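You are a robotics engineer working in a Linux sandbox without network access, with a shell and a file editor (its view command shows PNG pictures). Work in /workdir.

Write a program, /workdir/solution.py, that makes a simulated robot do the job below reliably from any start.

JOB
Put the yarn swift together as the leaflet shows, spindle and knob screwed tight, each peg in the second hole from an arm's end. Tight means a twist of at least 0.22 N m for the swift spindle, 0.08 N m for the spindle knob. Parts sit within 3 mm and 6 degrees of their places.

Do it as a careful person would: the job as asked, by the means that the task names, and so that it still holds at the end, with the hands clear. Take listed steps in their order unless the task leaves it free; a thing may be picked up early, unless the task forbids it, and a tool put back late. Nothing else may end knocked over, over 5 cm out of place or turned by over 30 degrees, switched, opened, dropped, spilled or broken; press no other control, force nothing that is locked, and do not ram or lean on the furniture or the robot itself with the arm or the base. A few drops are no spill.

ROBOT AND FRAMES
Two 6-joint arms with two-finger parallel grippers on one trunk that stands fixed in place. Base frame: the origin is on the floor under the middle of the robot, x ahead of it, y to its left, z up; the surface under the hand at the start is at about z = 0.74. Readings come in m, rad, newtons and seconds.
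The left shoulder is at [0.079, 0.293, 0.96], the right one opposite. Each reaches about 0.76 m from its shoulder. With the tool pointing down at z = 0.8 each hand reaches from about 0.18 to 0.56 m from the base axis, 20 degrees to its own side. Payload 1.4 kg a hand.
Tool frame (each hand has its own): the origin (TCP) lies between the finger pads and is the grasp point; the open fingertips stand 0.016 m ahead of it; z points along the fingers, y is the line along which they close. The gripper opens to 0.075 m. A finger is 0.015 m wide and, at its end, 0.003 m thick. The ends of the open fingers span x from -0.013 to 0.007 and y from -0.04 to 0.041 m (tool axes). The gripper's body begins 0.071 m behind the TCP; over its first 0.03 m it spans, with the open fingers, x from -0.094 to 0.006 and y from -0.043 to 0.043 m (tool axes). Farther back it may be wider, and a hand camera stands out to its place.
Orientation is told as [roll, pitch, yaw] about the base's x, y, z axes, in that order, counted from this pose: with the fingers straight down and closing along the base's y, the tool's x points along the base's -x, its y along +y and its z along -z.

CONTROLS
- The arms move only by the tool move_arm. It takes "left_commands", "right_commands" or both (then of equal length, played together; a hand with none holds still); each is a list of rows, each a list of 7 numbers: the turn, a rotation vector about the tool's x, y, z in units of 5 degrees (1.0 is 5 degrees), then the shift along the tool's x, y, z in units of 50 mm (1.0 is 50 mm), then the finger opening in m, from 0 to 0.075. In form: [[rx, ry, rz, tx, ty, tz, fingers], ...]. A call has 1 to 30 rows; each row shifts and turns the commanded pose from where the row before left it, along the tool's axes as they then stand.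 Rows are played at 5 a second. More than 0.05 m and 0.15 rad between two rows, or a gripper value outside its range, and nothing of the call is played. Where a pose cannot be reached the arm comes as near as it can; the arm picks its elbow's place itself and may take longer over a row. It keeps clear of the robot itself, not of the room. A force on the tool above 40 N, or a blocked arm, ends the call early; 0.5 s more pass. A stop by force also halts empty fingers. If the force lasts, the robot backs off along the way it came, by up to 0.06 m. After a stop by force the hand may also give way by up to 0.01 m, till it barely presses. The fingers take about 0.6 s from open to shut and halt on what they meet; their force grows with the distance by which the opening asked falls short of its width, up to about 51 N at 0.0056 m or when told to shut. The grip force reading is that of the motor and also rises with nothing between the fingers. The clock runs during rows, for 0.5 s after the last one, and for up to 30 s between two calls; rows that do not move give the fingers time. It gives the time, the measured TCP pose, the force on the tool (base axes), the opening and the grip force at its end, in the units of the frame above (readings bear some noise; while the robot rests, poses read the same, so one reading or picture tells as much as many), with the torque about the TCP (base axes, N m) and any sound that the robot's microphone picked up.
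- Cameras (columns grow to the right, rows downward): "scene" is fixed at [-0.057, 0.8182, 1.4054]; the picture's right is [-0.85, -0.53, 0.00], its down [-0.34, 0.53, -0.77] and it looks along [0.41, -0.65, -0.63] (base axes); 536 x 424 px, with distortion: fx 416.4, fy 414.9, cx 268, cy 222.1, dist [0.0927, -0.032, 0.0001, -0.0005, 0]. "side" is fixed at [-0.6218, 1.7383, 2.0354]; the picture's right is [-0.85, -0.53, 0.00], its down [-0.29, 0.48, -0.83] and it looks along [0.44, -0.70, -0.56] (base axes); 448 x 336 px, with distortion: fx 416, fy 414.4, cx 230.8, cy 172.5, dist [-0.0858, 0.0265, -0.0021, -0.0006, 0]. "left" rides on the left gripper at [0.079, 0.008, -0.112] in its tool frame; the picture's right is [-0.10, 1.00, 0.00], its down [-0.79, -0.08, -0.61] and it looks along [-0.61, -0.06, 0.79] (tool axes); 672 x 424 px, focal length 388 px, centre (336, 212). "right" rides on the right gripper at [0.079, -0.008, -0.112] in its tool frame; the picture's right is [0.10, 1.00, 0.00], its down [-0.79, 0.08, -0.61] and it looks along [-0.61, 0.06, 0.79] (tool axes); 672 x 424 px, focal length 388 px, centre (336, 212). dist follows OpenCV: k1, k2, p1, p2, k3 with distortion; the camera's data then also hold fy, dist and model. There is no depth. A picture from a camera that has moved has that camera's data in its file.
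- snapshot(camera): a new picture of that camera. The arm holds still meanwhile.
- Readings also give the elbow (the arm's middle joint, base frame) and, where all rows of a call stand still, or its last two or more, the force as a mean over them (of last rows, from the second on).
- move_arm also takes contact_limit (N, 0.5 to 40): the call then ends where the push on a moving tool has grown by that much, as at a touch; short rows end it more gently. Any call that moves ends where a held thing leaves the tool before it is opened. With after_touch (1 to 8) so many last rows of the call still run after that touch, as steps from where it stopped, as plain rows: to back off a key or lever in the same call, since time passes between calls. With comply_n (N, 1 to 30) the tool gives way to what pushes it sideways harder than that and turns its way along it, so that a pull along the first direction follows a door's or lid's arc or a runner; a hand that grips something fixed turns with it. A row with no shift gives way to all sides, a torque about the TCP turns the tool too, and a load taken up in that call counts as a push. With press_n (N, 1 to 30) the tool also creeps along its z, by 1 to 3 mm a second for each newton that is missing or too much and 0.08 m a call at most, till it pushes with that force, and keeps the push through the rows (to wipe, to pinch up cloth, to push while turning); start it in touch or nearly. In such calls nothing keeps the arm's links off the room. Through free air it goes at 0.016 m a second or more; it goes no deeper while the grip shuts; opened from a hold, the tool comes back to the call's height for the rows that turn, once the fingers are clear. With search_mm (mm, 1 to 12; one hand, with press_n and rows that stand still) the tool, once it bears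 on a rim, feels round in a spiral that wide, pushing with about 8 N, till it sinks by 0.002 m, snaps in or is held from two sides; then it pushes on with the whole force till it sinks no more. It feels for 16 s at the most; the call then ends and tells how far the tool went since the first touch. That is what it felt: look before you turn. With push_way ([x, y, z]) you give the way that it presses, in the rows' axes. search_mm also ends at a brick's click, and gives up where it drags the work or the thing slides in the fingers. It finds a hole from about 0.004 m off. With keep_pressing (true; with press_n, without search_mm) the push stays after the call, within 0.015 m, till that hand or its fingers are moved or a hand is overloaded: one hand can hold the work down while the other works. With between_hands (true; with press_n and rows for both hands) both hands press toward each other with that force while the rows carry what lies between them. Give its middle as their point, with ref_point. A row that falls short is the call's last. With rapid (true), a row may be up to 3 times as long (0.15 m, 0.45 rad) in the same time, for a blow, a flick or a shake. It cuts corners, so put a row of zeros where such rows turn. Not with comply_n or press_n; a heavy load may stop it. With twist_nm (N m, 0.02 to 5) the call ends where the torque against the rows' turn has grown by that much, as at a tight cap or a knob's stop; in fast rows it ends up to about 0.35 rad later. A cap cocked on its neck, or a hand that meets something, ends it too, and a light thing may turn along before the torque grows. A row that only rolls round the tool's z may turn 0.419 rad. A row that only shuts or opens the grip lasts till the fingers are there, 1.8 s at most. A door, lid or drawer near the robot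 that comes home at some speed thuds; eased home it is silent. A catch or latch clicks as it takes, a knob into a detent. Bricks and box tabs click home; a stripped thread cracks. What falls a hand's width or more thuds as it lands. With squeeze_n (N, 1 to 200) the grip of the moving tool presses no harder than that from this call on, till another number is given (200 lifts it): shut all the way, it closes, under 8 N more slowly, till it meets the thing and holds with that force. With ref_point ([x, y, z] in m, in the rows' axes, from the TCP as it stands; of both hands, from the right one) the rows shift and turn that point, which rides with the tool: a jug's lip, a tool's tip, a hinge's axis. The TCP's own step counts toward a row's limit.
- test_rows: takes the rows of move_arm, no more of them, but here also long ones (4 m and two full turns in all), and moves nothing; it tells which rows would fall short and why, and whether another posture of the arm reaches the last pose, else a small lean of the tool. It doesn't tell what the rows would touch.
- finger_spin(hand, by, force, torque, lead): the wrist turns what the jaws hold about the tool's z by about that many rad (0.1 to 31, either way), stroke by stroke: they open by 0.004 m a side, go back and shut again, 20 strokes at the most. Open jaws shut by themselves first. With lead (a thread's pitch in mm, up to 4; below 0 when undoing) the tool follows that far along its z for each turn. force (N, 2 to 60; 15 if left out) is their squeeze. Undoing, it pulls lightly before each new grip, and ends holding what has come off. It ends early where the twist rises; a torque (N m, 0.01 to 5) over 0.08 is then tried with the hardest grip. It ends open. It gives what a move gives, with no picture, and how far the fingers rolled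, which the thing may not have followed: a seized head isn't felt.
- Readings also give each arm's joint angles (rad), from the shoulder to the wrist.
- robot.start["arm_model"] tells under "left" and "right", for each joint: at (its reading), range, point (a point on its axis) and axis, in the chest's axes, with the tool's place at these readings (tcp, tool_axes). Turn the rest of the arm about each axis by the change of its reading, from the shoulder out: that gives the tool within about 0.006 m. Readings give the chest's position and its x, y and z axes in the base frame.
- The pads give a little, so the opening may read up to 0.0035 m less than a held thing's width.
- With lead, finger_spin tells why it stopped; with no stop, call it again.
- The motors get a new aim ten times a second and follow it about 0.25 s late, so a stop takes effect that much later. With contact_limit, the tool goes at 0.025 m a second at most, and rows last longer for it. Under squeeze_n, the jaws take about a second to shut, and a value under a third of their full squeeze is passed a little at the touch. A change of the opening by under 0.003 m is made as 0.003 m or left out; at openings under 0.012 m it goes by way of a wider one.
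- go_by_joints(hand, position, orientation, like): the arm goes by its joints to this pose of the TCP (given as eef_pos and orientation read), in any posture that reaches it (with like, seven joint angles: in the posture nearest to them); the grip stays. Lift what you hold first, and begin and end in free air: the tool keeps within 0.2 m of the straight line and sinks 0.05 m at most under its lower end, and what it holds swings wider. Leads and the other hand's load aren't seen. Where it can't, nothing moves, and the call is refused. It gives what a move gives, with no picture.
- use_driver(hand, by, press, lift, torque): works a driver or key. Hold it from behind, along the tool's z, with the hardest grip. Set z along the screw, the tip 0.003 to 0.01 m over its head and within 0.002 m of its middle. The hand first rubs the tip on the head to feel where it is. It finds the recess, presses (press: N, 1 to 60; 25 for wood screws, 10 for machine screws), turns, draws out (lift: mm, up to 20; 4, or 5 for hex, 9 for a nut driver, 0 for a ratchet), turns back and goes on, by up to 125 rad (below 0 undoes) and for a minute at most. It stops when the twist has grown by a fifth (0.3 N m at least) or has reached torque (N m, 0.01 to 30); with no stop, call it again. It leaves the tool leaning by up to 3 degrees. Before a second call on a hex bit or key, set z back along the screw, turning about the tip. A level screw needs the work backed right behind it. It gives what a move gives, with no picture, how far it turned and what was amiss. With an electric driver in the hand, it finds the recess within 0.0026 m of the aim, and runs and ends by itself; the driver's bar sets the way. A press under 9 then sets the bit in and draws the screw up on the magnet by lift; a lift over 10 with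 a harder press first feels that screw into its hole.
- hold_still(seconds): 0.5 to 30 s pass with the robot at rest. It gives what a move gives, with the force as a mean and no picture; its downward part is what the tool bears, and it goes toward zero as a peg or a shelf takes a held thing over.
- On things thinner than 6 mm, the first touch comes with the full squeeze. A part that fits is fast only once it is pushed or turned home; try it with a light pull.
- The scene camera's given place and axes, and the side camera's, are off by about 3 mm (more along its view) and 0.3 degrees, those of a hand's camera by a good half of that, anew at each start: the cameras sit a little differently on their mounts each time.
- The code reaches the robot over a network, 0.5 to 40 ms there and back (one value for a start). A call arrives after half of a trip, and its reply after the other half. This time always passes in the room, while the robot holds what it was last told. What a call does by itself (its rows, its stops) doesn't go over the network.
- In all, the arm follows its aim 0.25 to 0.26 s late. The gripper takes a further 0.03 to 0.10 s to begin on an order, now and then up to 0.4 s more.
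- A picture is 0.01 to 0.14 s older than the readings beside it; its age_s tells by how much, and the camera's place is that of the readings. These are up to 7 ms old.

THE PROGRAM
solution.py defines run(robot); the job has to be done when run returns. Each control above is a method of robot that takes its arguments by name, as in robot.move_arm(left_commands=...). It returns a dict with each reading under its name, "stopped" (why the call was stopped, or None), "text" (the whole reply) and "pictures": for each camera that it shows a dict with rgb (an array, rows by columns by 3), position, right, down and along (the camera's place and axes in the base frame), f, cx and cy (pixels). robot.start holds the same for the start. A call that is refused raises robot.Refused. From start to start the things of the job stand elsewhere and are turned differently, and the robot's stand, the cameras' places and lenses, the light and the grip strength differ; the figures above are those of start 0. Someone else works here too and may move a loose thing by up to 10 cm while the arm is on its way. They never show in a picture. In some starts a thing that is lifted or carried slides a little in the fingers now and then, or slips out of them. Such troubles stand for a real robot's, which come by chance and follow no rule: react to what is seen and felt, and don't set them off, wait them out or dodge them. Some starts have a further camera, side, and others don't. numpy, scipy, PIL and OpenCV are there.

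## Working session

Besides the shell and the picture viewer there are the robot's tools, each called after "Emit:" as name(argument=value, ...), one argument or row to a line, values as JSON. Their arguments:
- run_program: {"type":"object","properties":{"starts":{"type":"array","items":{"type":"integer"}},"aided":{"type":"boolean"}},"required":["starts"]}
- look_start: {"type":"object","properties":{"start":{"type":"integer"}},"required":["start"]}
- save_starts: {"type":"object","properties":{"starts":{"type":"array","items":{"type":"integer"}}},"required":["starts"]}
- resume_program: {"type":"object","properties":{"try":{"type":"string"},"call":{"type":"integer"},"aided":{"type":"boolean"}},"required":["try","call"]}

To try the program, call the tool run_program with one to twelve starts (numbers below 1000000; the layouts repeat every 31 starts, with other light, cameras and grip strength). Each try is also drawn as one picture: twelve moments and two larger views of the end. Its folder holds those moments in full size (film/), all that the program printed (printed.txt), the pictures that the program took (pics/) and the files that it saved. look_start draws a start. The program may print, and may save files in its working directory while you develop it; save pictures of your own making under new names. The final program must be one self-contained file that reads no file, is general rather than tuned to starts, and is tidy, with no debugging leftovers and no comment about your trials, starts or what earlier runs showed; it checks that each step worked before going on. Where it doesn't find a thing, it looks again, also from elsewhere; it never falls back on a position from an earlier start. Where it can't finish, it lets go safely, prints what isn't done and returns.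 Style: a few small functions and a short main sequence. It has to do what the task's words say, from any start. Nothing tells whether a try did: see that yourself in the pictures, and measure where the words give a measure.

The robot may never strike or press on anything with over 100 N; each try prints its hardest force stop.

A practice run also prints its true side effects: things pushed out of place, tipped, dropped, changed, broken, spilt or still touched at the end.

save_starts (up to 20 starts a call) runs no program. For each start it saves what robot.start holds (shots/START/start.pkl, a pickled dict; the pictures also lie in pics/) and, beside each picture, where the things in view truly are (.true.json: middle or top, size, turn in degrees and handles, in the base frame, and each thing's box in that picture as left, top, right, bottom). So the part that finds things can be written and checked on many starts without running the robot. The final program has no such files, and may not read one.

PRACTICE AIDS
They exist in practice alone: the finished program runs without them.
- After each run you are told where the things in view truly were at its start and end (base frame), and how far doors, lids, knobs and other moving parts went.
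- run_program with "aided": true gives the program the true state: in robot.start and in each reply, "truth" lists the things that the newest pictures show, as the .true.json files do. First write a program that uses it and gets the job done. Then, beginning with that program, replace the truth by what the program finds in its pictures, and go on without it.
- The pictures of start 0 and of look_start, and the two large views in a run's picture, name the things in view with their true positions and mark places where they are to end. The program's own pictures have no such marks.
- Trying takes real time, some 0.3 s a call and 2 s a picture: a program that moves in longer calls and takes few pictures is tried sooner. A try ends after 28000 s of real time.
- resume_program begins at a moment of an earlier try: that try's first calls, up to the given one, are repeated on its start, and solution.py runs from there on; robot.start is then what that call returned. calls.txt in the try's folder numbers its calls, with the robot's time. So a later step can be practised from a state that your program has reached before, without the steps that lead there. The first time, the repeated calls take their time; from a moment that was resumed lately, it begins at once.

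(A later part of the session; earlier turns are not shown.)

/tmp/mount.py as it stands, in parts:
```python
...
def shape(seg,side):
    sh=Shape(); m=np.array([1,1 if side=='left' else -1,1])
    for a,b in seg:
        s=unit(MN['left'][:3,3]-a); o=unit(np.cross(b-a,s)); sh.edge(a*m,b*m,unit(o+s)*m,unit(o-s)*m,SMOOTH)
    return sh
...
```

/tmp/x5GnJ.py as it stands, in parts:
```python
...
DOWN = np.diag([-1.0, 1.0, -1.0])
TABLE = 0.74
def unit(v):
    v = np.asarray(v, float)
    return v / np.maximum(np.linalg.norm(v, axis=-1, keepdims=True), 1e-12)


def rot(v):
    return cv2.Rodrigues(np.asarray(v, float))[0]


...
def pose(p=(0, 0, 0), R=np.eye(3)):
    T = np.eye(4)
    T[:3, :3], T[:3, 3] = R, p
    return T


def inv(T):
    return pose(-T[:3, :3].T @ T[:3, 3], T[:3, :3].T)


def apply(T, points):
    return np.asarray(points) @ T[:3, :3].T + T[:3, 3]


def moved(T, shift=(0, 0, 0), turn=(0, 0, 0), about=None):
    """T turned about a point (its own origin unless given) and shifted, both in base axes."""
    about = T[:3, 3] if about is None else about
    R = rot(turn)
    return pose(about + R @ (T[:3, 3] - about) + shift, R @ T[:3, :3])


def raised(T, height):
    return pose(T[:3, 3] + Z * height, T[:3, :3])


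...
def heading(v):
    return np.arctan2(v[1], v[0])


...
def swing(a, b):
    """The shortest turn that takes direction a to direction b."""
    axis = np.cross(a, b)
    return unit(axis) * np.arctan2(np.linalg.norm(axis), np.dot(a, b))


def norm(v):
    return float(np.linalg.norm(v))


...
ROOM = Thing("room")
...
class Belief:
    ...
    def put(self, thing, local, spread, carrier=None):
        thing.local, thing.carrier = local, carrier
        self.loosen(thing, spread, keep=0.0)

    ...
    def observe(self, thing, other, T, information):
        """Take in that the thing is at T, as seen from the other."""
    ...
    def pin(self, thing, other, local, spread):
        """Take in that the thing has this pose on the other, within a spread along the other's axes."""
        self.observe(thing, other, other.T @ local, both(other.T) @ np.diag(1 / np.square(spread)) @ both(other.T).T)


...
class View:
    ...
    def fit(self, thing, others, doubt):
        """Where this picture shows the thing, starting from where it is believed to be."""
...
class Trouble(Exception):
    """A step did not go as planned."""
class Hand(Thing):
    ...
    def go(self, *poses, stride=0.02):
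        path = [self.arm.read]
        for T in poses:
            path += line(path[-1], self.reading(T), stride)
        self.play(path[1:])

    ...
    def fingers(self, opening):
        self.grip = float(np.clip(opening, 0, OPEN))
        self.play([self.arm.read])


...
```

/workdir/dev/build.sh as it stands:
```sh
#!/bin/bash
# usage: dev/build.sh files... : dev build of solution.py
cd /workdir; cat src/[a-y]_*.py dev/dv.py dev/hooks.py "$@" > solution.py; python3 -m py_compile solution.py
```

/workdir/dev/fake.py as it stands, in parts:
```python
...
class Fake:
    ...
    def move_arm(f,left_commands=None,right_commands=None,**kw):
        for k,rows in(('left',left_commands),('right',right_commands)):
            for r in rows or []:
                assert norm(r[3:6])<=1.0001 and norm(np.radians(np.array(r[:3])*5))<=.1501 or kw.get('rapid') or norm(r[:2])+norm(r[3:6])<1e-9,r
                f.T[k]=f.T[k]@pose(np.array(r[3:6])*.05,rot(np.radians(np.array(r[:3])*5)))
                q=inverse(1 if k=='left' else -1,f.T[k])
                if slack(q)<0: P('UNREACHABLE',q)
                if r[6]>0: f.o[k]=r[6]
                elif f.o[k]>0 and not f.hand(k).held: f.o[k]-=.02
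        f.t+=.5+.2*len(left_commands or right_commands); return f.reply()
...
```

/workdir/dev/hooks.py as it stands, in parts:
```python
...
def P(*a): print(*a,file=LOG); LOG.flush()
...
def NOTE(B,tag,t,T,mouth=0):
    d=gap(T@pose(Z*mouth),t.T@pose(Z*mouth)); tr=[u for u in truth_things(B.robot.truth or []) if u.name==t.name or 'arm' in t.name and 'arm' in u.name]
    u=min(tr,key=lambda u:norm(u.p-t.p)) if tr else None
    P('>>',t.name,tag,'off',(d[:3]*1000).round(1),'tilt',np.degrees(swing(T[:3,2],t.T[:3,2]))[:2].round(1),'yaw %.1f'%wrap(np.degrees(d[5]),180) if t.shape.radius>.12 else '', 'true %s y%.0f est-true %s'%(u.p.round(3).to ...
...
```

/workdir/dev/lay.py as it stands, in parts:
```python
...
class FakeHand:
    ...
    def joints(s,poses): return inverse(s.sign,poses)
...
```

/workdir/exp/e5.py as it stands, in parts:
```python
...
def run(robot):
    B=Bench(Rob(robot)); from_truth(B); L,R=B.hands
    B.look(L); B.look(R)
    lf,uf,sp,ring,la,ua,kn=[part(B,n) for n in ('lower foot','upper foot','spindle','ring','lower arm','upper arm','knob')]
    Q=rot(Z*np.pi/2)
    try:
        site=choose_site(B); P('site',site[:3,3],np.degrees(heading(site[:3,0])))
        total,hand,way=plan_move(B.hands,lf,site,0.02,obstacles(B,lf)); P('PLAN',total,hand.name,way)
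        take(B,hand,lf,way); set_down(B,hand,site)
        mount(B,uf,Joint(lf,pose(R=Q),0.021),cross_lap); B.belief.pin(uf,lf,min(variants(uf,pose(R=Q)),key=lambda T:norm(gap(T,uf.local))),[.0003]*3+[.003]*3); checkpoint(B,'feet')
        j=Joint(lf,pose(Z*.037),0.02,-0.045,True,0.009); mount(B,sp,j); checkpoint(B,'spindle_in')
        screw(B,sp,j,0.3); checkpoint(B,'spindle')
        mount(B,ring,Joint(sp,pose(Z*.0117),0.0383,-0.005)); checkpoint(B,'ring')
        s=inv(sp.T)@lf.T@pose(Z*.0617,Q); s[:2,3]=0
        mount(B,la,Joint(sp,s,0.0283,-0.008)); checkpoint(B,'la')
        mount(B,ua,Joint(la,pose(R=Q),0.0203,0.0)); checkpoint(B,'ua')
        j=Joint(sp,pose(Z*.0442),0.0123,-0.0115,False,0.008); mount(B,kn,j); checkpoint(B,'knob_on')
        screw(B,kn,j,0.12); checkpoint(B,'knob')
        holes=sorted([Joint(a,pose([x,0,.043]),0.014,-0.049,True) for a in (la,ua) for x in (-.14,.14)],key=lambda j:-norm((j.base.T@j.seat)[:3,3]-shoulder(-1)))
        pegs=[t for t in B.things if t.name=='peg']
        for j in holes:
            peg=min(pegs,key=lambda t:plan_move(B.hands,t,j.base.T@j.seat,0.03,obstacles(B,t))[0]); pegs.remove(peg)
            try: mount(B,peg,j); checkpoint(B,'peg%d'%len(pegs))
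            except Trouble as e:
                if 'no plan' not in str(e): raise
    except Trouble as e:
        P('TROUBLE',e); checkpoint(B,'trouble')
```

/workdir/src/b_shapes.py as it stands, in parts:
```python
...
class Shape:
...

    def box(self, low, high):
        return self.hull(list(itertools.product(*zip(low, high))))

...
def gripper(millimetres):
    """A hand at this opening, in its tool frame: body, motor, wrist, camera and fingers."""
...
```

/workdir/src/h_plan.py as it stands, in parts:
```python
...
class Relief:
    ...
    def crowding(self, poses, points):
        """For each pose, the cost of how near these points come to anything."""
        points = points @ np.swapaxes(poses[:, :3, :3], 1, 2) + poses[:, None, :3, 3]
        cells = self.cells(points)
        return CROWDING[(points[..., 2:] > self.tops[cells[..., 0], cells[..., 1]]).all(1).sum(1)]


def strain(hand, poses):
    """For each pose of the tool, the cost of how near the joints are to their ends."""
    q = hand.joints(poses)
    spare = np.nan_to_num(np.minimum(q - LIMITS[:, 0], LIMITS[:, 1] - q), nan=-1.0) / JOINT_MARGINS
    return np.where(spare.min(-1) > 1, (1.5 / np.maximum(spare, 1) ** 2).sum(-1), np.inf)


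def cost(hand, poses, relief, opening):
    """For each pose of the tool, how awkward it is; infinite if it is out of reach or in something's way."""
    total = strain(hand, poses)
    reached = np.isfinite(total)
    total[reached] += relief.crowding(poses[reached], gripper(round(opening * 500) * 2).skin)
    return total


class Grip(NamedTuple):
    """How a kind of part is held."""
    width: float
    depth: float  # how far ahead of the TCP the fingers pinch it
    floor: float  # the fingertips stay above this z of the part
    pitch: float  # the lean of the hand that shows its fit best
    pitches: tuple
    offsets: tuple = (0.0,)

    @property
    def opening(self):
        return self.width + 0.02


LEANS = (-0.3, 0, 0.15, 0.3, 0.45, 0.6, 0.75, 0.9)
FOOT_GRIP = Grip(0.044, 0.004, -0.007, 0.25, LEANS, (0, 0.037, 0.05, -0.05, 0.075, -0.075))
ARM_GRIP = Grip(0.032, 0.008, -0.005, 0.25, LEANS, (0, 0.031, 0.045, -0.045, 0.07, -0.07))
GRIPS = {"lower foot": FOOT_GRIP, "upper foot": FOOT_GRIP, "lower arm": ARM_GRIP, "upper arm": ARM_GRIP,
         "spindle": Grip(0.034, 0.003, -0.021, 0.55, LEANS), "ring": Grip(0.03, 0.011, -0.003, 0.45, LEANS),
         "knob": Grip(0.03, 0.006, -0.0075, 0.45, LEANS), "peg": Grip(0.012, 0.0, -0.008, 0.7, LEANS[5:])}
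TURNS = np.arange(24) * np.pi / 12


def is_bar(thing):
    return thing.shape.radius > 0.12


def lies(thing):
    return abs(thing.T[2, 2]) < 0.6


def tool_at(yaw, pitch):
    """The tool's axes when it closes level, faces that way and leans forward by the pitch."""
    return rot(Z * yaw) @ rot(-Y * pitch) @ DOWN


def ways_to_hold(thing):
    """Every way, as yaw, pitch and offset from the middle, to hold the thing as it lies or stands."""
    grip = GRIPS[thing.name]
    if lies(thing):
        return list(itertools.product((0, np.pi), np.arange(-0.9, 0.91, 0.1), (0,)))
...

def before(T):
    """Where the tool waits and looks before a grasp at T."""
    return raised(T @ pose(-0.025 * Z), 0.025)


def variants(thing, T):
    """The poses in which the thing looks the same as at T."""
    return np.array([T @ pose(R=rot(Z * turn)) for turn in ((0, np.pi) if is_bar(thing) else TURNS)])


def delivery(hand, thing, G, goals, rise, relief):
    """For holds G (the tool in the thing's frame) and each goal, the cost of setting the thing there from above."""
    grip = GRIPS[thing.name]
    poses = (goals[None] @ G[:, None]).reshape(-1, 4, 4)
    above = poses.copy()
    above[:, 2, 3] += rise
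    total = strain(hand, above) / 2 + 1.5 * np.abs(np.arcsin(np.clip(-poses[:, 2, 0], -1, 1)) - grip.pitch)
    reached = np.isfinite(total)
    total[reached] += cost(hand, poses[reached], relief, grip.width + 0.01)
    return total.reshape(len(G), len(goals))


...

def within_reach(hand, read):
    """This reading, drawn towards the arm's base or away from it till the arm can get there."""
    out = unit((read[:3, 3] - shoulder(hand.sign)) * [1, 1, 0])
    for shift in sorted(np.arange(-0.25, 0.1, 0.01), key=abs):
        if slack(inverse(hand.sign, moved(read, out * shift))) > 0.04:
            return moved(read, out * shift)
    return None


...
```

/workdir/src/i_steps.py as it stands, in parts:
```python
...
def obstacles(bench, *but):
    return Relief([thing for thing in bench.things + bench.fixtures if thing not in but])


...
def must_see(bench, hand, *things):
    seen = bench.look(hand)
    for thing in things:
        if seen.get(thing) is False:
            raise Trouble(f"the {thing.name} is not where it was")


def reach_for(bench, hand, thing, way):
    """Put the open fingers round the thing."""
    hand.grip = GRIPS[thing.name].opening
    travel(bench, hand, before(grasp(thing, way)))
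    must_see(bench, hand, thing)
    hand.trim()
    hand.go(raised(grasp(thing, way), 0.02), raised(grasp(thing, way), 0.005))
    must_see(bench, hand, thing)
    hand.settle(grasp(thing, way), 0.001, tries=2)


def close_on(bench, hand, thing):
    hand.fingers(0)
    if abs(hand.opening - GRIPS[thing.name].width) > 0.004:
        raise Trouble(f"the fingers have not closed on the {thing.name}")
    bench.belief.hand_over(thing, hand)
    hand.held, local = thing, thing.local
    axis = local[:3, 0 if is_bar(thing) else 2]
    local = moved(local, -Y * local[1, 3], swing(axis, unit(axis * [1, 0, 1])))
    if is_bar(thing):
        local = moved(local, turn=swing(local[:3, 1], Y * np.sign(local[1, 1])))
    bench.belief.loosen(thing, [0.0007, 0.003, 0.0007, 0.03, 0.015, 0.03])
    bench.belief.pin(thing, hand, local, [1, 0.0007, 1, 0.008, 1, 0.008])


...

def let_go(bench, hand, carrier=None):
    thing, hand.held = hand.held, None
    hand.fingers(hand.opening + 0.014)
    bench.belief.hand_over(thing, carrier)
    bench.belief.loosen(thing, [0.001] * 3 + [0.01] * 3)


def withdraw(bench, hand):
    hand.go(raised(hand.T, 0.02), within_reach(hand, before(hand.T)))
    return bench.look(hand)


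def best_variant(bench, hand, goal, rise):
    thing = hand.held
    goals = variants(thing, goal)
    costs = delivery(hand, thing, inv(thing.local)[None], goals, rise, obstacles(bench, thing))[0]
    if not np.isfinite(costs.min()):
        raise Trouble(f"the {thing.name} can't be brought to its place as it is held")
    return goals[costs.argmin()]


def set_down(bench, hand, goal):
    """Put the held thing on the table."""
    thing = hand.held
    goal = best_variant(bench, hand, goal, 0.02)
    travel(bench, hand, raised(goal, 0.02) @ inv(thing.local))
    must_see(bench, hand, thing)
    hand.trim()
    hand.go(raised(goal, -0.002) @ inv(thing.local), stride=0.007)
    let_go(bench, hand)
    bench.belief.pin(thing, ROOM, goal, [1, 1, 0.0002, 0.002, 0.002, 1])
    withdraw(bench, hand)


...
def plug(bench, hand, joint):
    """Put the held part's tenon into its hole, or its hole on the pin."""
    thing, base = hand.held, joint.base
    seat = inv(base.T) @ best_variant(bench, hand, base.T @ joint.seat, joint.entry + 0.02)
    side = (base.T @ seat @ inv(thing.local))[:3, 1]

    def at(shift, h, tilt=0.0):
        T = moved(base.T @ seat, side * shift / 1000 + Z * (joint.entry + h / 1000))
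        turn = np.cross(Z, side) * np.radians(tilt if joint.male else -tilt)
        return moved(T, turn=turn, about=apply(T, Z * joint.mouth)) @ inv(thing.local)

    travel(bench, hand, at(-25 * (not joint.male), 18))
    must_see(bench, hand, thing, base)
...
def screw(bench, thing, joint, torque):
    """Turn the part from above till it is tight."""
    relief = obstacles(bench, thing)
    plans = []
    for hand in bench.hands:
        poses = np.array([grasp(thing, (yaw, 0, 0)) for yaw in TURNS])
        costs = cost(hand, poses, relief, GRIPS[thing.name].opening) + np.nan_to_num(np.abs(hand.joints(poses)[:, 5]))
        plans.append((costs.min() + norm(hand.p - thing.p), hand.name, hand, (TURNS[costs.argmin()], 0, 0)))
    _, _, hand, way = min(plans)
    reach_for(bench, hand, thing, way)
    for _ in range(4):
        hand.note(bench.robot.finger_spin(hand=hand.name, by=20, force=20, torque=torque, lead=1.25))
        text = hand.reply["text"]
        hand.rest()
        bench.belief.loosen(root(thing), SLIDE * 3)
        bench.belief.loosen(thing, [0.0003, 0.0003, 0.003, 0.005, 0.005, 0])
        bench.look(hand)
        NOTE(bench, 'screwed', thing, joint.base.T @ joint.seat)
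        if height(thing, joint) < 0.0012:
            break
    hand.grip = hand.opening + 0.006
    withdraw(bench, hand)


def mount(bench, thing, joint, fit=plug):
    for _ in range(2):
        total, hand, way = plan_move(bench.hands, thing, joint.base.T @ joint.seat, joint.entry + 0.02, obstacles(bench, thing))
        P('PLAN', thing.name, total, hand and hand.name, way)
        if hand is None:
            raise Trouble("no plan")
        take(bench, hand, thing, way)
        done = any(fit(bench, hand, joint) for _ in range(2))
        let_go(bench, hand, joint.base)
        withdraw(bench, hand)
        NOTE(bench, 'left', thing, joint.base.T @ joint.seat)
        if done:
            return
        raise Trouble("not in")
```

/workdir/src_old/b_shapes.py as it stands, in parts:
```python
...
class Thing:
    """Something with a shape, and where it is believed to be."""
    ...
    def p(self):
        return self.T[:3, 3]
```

```bash
cd /workdir; python3 - <<'E'
s=open('src/h_plan.py').read()
a=s.index('class Grip('); b=s.index('def before(')
s=s[:a]+'''class Grip(NamedTuple):
    """How a kind of part is held."""
    width: float
    depth: float  # how far ahead of the TCP the fingers pinch it
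    floor: float  # the fingertips stay above this z of the part
    pitch: float  # the lean of the hand that shows its fit best
    offsets: tuple = (0.0,)  # places along a bar
    necks: tuple = ()  # places along its axis, with their widths, for when it lies on its side


class Way(NamedTuple):
    """One way to hold a part: the hand faces by the yaw, leans forward by the pitch and sideways by the lean."""
    yaw: float
    pitch: float
    offset: float
    width: float
    lean: float = 0.0

    @property
    def opening(self):
        return self.width + (0.013 if self.lean else 0.02)


FOOT_GRIP = Grip(0.044, 0.004, -0.007, 0.25, (0, 0.037, 0.05, -0.05, 0.075, -0.075))
ARM_GRIP = Grip(0.032, 0.008, -0.005, 0.25, (0, 0.031, 0.045, -0.045, 0.07, -0.07, 0.1, -0.1))
GRIPS = {"lower foot": FOOT_GRIP, "upper foot": FOOT_GRIP, "lower arm": ARM_GRIP, "upper arm": ARM_GRIP,
         "spindle": Grip(0.034, 0.003, -0.021, 0.55, necks=((-0.012, 0.034), (0.027, 0.0075), (-0.039, 0.0078))),
         "ring": Grip(0.03, 0.011, -0.003, 0.45), "knob": Grip(0.03, 0.006, -0.0075, 0.45, necks=((0, 0.03),)),
         "peg": Grip(0.012, 0.0, -0.008, 0.7, necks=((0.003, 0.012),))}
PITCHES = (-0.3, 0, 0.15, 0.3, 0.45, 0.6, 0.75, 0.9)
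TURNS = np.arange(24) * np.pi / 12


def is_bar(thing):
    return thing.shape.radius > 0.12


def lies(thing):
    return abs(thing.T[2, 2]) < 0.6


def tool_at(yaw, pitch):
    return rot(Z * yaw) @ rot(-Y * pitch) @ DOWN


def ways_to_hold(thing):
    """Every way to hold the thing as it lies or stands."""
    grip, product = GRIPS[thing.name], itertools.product
    if is_bar(thing):
        return [Way(*way) for way in product((0, np.pi), PITCHES, grip.offsets, [grip.width], (0, -0.18, 0.18))]
    if lies(thing):
        ways = [Way(yaw, pitch, *neck) for yaw, pitch, neck in product((0, np.pi), np.arange(-0.9, 0.91, 0.1), grip.necks)]
        return [way for way in ways if not thing.shape.contains(apply(inv(thing.T) @ grasp(thing, way), hand_skin(way.width + 0.006)))]
    return [Way(yaw, pitch, 0, grip.width) for yaw, pitch in product(TURNS, PITCHES[5:] if thing.name == "peg" else PITCHES)]


def grasp(thing, way):
    """The pose of the tool for one of those ways."""
    grip, T, yaw = GRIPS[thing.name], thing.T, way.yaw
    depth = 0.009 if lies(thing) and way.width < 0.02 else grip.depth
    below = (0.016 - depth) * np.cos(way.pitch) + 0.007 * abs(np.sin(way.pitch)) + 0.015 * abs(way.lean)
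    yaw += heading(T[:3, 0]) if is_bar(thing) else heading(T[:3, 2]) if lies(thing) else 0
    along = np.cos(yaw) * X + np.sin(yaw) * Y
    if lies(thing):
        pinch = apply(T, Z * way.offset)
        pinch[2] = max(pinch[2], TABLE + 0.002 + below)
    else:
        pinch = apply(T, Z * (grip.floor + below)) + way.offset * unit(along - T[:3, 2] * (along @ T[:3, 2]))
    R = rot(along * way.lean) @ tool_at(yaw, way.pitch)
    return pose(pinch - R[:, 2] * depth, R)


'''+s[b:]
a=s.index('def cost('); b=s.index('class Grip(')
s=s[:a]+'''def hand_skin(opening):
    return gripper(round(opening * 500) * 2).skin


def cost(hand, poses, relief, opening):
    """For each pose of the tool, how awkward it is; infinite if it is out of reach or in something's way."""
    total = strain(hand, poses)
    reached = np.isfinite(total)
    total[reached] += relief.crowding(poses[reached], hand_skin(opening))
    return total


'''+s[b:]
a=s.index('def delivery('); b=s.index('def within_reach(')
s=s[:a]+'''def delivery(hand, thing, holds, width, goals, rise, relief):
    """For each hold (the tool in the thing's frame) and each goal, the cost of setting the thing there from above."""
    poses = (goals[None] @ holds[:, None]).reshape(-1, 4, 4)
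    above = poses.copy()
    above[:, 2, 3] += rise
    total = strain(hand, above) / 2 + 1.5 * np.abs(np.arcsin(np.clip(-poses[:, 2, 0], -1, 1)) - GRIPS[thing.name].pitch)
    reached = np.isfinite(total)
    total[reached] += cost(hand, poses[reached], relief, width + 0.012)
    return total.reshape(len(holds), len(goals))


def pickups(hands, thing, relief):
    """The ways in which the hands can take the thing up: cost, hand and way."""
    found = []
    for opening, group in itertools.groupby(sorted(ways_to_hold(thing), key=lambda way: way.opening), lambda way: way.opening):
        ways = list(group)
        poses = np.array([grasp(thing, way) for way in ways])
        waits = np.array([before(T) for T in poses])
        dislike = [15 * abs(way.offset) + (way.offset < 0) + 15 * abs(way.lean) if is_bar(thing) else 0 for way in ways]
        for hand in hands:
            total = dislike + cost(hand, poses, relief, opening) + cost(hand, waits, relief, opening) / 3
            total += 0.15 * np.nan_to_num(np.abs(hand.joints(waits) - hand.joints(hand.T))).max(1)
            found += [(value, hand, way) for value, way in zip(total, ways) if np.isfinite(value)]
    return found


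def plan_move(options, thing, goal, rise, relief):
    """Of these pickups, the cheapest one that also takes the thing to the goal."""
    best, goals, known = (np.inf, None, None), variants(thing, goal), {}
    for value, hand, way in sorted(options, key=lambda option: option[0]):
        if value >= best[0]:
            break
        key = (hand, way[1:4]) if not is_bar(thing) and not lies(thing) else (hand, way[:4])
        if key not in known:
            hold = inv(thing.T) @ grasp(thing, way._replace(lean=0))
            known[key] = delivery(hand, thing, hold[None], way.width, goals, rise, relief).min()
        if value + known[key] < best[0]:
            best = (value + known[key], hand, way)
    return best


'''+s[b:]
open('src/h_plan.py','w').write(s)

s=open('src/b_shapes.py').read()
s=s.replace('''    def box(self, low, high):''','''    def contains(self, points):
        return any((points @ planes[:, :3].T + planes[:, 3] < 0).all(1).any() for planes, _ in self.hulls)

    def box(self, low, high):''')
open('src/b_shapes.py','w').write(s)

s=open('src/i_steps.py').read()
s=s.replace("hand.grip = GRIPS[thing.name].opening\n","hand.grip = way.opening\n")
a=s.index('def close_on('); b=s.index('def let_go(')
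s=s[:a]+'''def close_on(bench, hand, thing, width):
    """Shut the fingers, which centres the thing between them and turns it flat against them."""
    hand.fingers(0)
    if abs(hand.opening - width) > 0.004:
        raise Trouble(f"the fingers have not closed on the {thing.name}")
    local = inv(hand.T) @ thing.T
    if is_bar(thing):
        local = moved(local, turn=swing(local[:3, 1], Y * np.sign(local[1, 1])))
    else:
        local = moved(local, turn=swing(local[:3, 2], unit(local[:3, 2] * [1, 0, 1])))
    bench.belief.put(thing, moved(local, -Y * local[1, 3]), [0.0015, 0.0007, 0.0015, 0.008, 0.02, 0.008], hand)
    hand.held = thing


def take(bench, hand, thing, way):
    reach_for(bench, hand, thing, way)
    close_on(bench, hand, thing, way.width)
    clear = raised(moved(grasp(thing, way), turn=swing(thing.T[:3, 2], Z) * bool(way.lean)), 0)
    hand.go(raised(hand.T, 0.02), within_reach(hand, raised(hand.T, 0.035)), stride=0.012)
    must_see(bench, hand, thing)


'''.replace("    clear = raised(moved(grasp(thing, way), turn=swing(thing.T[:3, 2], Z) * bool(way.lean)), 0)\n","")+s[b:]
s=s.replace("inv(thing.local)[None], goals,","inv(thing.local)[None], hand.opening, goals,")
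s=s.replace("(yaw, 0, 0)) for yaw in TURNS]","Way(yaw, 0, 0, width)) for yaw in TURNS]").replace("relief, GRIPS[thing.name].opening)","relief, width + 0.02)").replace("(TURNS[costs.argmin()], 0, 0)","Way(TURNS[costs.argmin()], 0, 0, width)").replace("    relief = obstacles(bench, thing)\n    plans = []","    relief, width = obstacles(bench, thing), GRIPS[thing.name].width\n    plans = []")
a=s.index('def mount(')
s=s[:a]+'''def rests(bench, thing, relief, count):
    """Some free places on the table where the thing could be put for a while."""
    rng = np.random.default_rng(0)
    places = np.c_[rng.uniform([0.26, -0.3], [0.58, 0.5], (1500, 2)), np.full(1500, thing.p[2])]
    poses = np.array([pose(p, rot(Z * yaw) @ thing.T[:3, :3]) for p, yaw in zip(places, rng.uniform(-np.pi, np.pi, 1500))])
    return poses[relief.crowding(poses, thing.shape.skin) == 0][:count]


def fetch(bench, thing, goal, rise):
    """Take the thing up so that it can go to the goal; if no one grasp will do, move it to a better place first."""
    for _ in range(3):
        relief = obstacles(bench, thing)
        options = pickups(bench.hands, thing, relief)
        total, hand, way = plan_move(options, thing, goal, rise, relief)
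        P('PLAN', thing.name, '%.1f' % total, hand and hand.name, way and np.round(way, 3))
        best = (total - 5, None)
        for rest in rests(bench, thing, relief, 40) if total > 8 and thing.name != "peg" else ():
            there = Thing(thing.name, thing.shape, rest)
            first = plan_move(options, thing, rest, 0.02, relief)
            if first[0] < best[0]:
                both_moves = first[0] + plan_move(pickups(bench.hands, there, relief), there, goal, rise, relief)[0]
                best = min(best, (both_moves, rest, *first[1:]), key=lambda plan: plan[0])
        if best[1] is None:
            break
        P('PLAN relay %.1f' % best[0], best[1][:3, 3], best[2].name, np.round(best[3], 3))
        take(bench, best[2], thing, best[3])
        set_down(bench, best[2], best[1])
    if hand is None:
        raise Trouble(f"no plan for the {thing.name}")
    take(bench, hand, thing, way)
    return hand


def mount(bench, thing, joint, fit=plug):
    for _ in range(2):
        hand = fetch(bench, thing, joint.base.T @ raised(joint.seat, joint.rest), joint.entry + 0.02)
        done = any(fit(bench, hand, joint) for _ in range(2))
        let_go(bench, hand, joint.base)
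        withdraw(bench, hand)
        NOTE(bench, 'left', thing, joint.base.T @ joint.seat)
        if done:
            return
        raise Trouble("not in")
'''
s=s.replace("best_variant(bench, hand, base.T @ joint.seat, joint.entry + 0.02)\n","raised(best_variant(bench, hand, raised(base.T @ joint.seat, joint.rest), joint.entry + 0.02), -joint.rest)\n")
s=s.replace("""    bench.belief.pin(thing, ROOM, goal, [1, 1, 0.0002, 0.002, 0.002, 1])
""","""    bench.belief.observe(thing, ROOM, goal, np.diag(1 / np.square([1, 1, 0.0003, 0.003, 0.003, 1])))
""")
open('src/i_steps.py','w').write(s)
s=open('exp/e5.py').read()
s=s.replace("""        total,hand,way=plan_move(B.hands,lf,site,0.02,obstacles(B,lf)); P('PLAN',total,hand.name,way)
        take(B,hand,lf,way); set_down(B,hand,site)""","        set_down(B,fetch(B,lf,site,0.02),site)")
s=s.replace("plan_move(B.hands,t,j.base","plan_move(pickups(B.hands,t,obstacles(B,t)),t,j.base")
s=s.replace("    c+=10*","    c+=1e3*(np.linalg.norm(p[:,:2]-[.06,.3],axis=1)>.43)+10*")
open('exp/e5.py','w').write(s)
s=open('dev/fake.py').read()
s=s.replace("elif f.o[k]>0 and not f.hand(k).held: f.o[k]-=.02","elif f.o[k]>0 and not f.hand(k).held: f.o[k]=sys._getframe(4).f_locals.get('width',.03)")
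open('dev/fake.py','w').write(s)
E
dev/build.sh exp/e5.py
cat > dev/fakes.sh <<'E'
#!/bin/bash
cd /workdir; printf '%s\n' "$@" | OMP_NUM_THREADS=1 OPENBLAS_NUM_THREADS=1 xargs -P2 -I{} sh -c 'python3 dev/fake.py {} > /tmp/fake{}.out 2>&1'
for s in "$@"; do tail -4 /tmp/fake$s.out; grep "${PAT:-PLAN\|TROUB\|site\|UNRE}" /tmp/fake_start$s/log.txt; done
E
chmod +x dev/fakes.sh; dev/fakes.sh 2 7 18 12
```

```text
2 robot 234 s, cpu 12 s
site [0.36 0.08 0.75] 150.0
PLAN lower foot 0.5 left [0.   0.3  0.   0.04 0.  ]
PLAN upper foot 1.4 left [0.   0.3  0.05 0.04 0.  ]
PLAN spindle 2.8 left [3.14 0.7  0.03 0.01 0.  ]
PLAN ring 2.9 right [0.26 0.6  0.   0.03 0.  ]
PLAN lower arm 1.6 left [3.14 0.   0.04 0.03 0.  ]
PLAN upper arm 2.9 right [3.14 0.15 0.1  0.03 0.  ]
PLAN knob inf None None
TROUBLE no plan for the knob
7 robot 417 s, cpu 27 s
site [0.41 0.06 0.75] 0.0
PLAN lower foot 0.5 left [0.   0.3  0.   0.04 0.  ]
PLAN upper foot 1.5 left [3.14 0.3  0.05 0.04 0.  ]
PLAN spindle inf None None
PLAN relay 1.9 [0.35 0.26 0.76] right [ 0.    0.5  -0.04  0.01  0.  ]
PLAN spindle 0.8 left [ 0.   -0.8   0.03  0.01  0.  ]
PLAN ring 1.0 left [0.   0.45 0.   0.03 0.  ]
PLAN lower arm 2.2 left [0.   0.3  0.   0.03 0.  ]
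PLAN upper arm 1.7 left [0.   0.45 0.04 0.03 0.  ]
PLAN knob 1.0 right [1.05 0.6  0.   0.03 0.  ]
PLAN peg 0.8 right [1.05 0.75 0.   0.01 0.  ]
PLAN peg 0.7 right [1.05 0.75 0.   0.01 0.  ]
PLAN peg 0.6 right [1.05 0.75 0.   0.01 0.  ]
PLAN peg 0.5 right [1.05 0.75 0.   0.01 0.  ]
18 robot 413 s, cpu 25 s
site [0.38 0.08 0.75] 150.0
PLAN lower foot 0.5 left [0.   0.15 0.   0.04 0.  ]
PLAN upper foot 1.5 left [0.   0.3  0.05 0.04 0.  ]
PLAN spindle 2.6 right [ 0.   -0.5   0.03  0.01  0.  ]
PLAN ring 1.3 right [1.57 0.45 0.   0.03 0.  ]
PLAN lower arm 1.4 left [3.14 0.15 0.03 0.03 0.  ]
PLAN upper arm 1.6 left [0.   0.3  0.04 0.03 0.  ]
PLAN knob 1.6 left [4.19 0.6  0.   0.03 0.  ]
PLAN peg 0.7 left [5.5  0.75 0.   0.01 0.  ]
PLAN peg 0.7 left [5.76 0.75 0.   0.01 0.  ]
PLAN peg 0.6 right [1.31 0.75 0.   0.01 0.  ]
PLAN peg 0.6 right [1.31 0.75 0.   0.01 0.  ]
12 robot 403 s, cpu 37 s
site [0.38 0.12 0.75] 14.999999999999998
PLAN lower foot 0.5 left [0.   0.3  0.   0.04 0.  ]
PLAN upper foot 1.4 left [3.14 0.3  0.05 0.04 0.  ]
PLAN spindle inf None None
PLAN relay 2.9 [0.39 0.43 0.76] left [ 0.    0.6  -0.01  0.03  0.  ]
PLAN spindle 1.9 left [ 0.   -0.7   0.03  0.01  0.  ]
PLAN ring 1.2 left [5.5  0.45 0.   0.03 0.  ]
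PLAN lower arm 2.1 left [3.14 0.15 0.04 0.03 0.  ]
PLAN upper arm 1.7 left [0.   0.45 0.04 0.03 0.  ]
PLAN knob 1.2 left [0.26 0.3  0.   0.03 0.  ]
PLAN peg 0.6 left [5.5  0.75 0.   0.01 0.  ]
PLAN peg 0.9 right [1.05 0.9  0.   0.01 0.  ]
PLAN peg 0.5 right [0.52 0.75 0.   0.01 0.  ]
PLAN peg 0.4 right [6.02 0.75 0.   0.01 0.  ]
```

```bash
cd /workdir; ls; wc -l src/*.py exp/e5.py dev/*; ls runs 2>/dev/null | tail
```

```text
__pycache__
bak
dev
exp
m.png
m1.png
m2.png
pics
runs
shots
solution.py
src
src_old
start0
tools_lay.py
     87 src/a_geom.py
    152 src/b_shapes.py
    101 src/c_belief.py
     49 src/d_kin.py
    178 src/e_vision.py
    143 src/f_hand.py
     48 src/g_bench.py
    210 src/h_plan.py
    243 src/i_steps.py
     35 exp/e5.py
      0 dev/__pycache__
     26 dev/base0.py
      3 dev/build.sh
     53 dev/dv.py
     31 dev/fake.py
      3 dev/fakes.sh
     61 dev/hooks.py
     29 dev/kin.py
     26 dev/lay.py
      3 dev/lg.sh
     18 dev/mont.py
      2 dev/replay.py
     52 dev/resid.py
     19 dev/show.sh
      3 dev/x.sh
   1575 total
006_start17
007_start0
007_start17
008_start17
009_start17
010_start17
011_start0
011_start17
011_start48
011_start79wc: dev/__pycache__: Is a directory
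```

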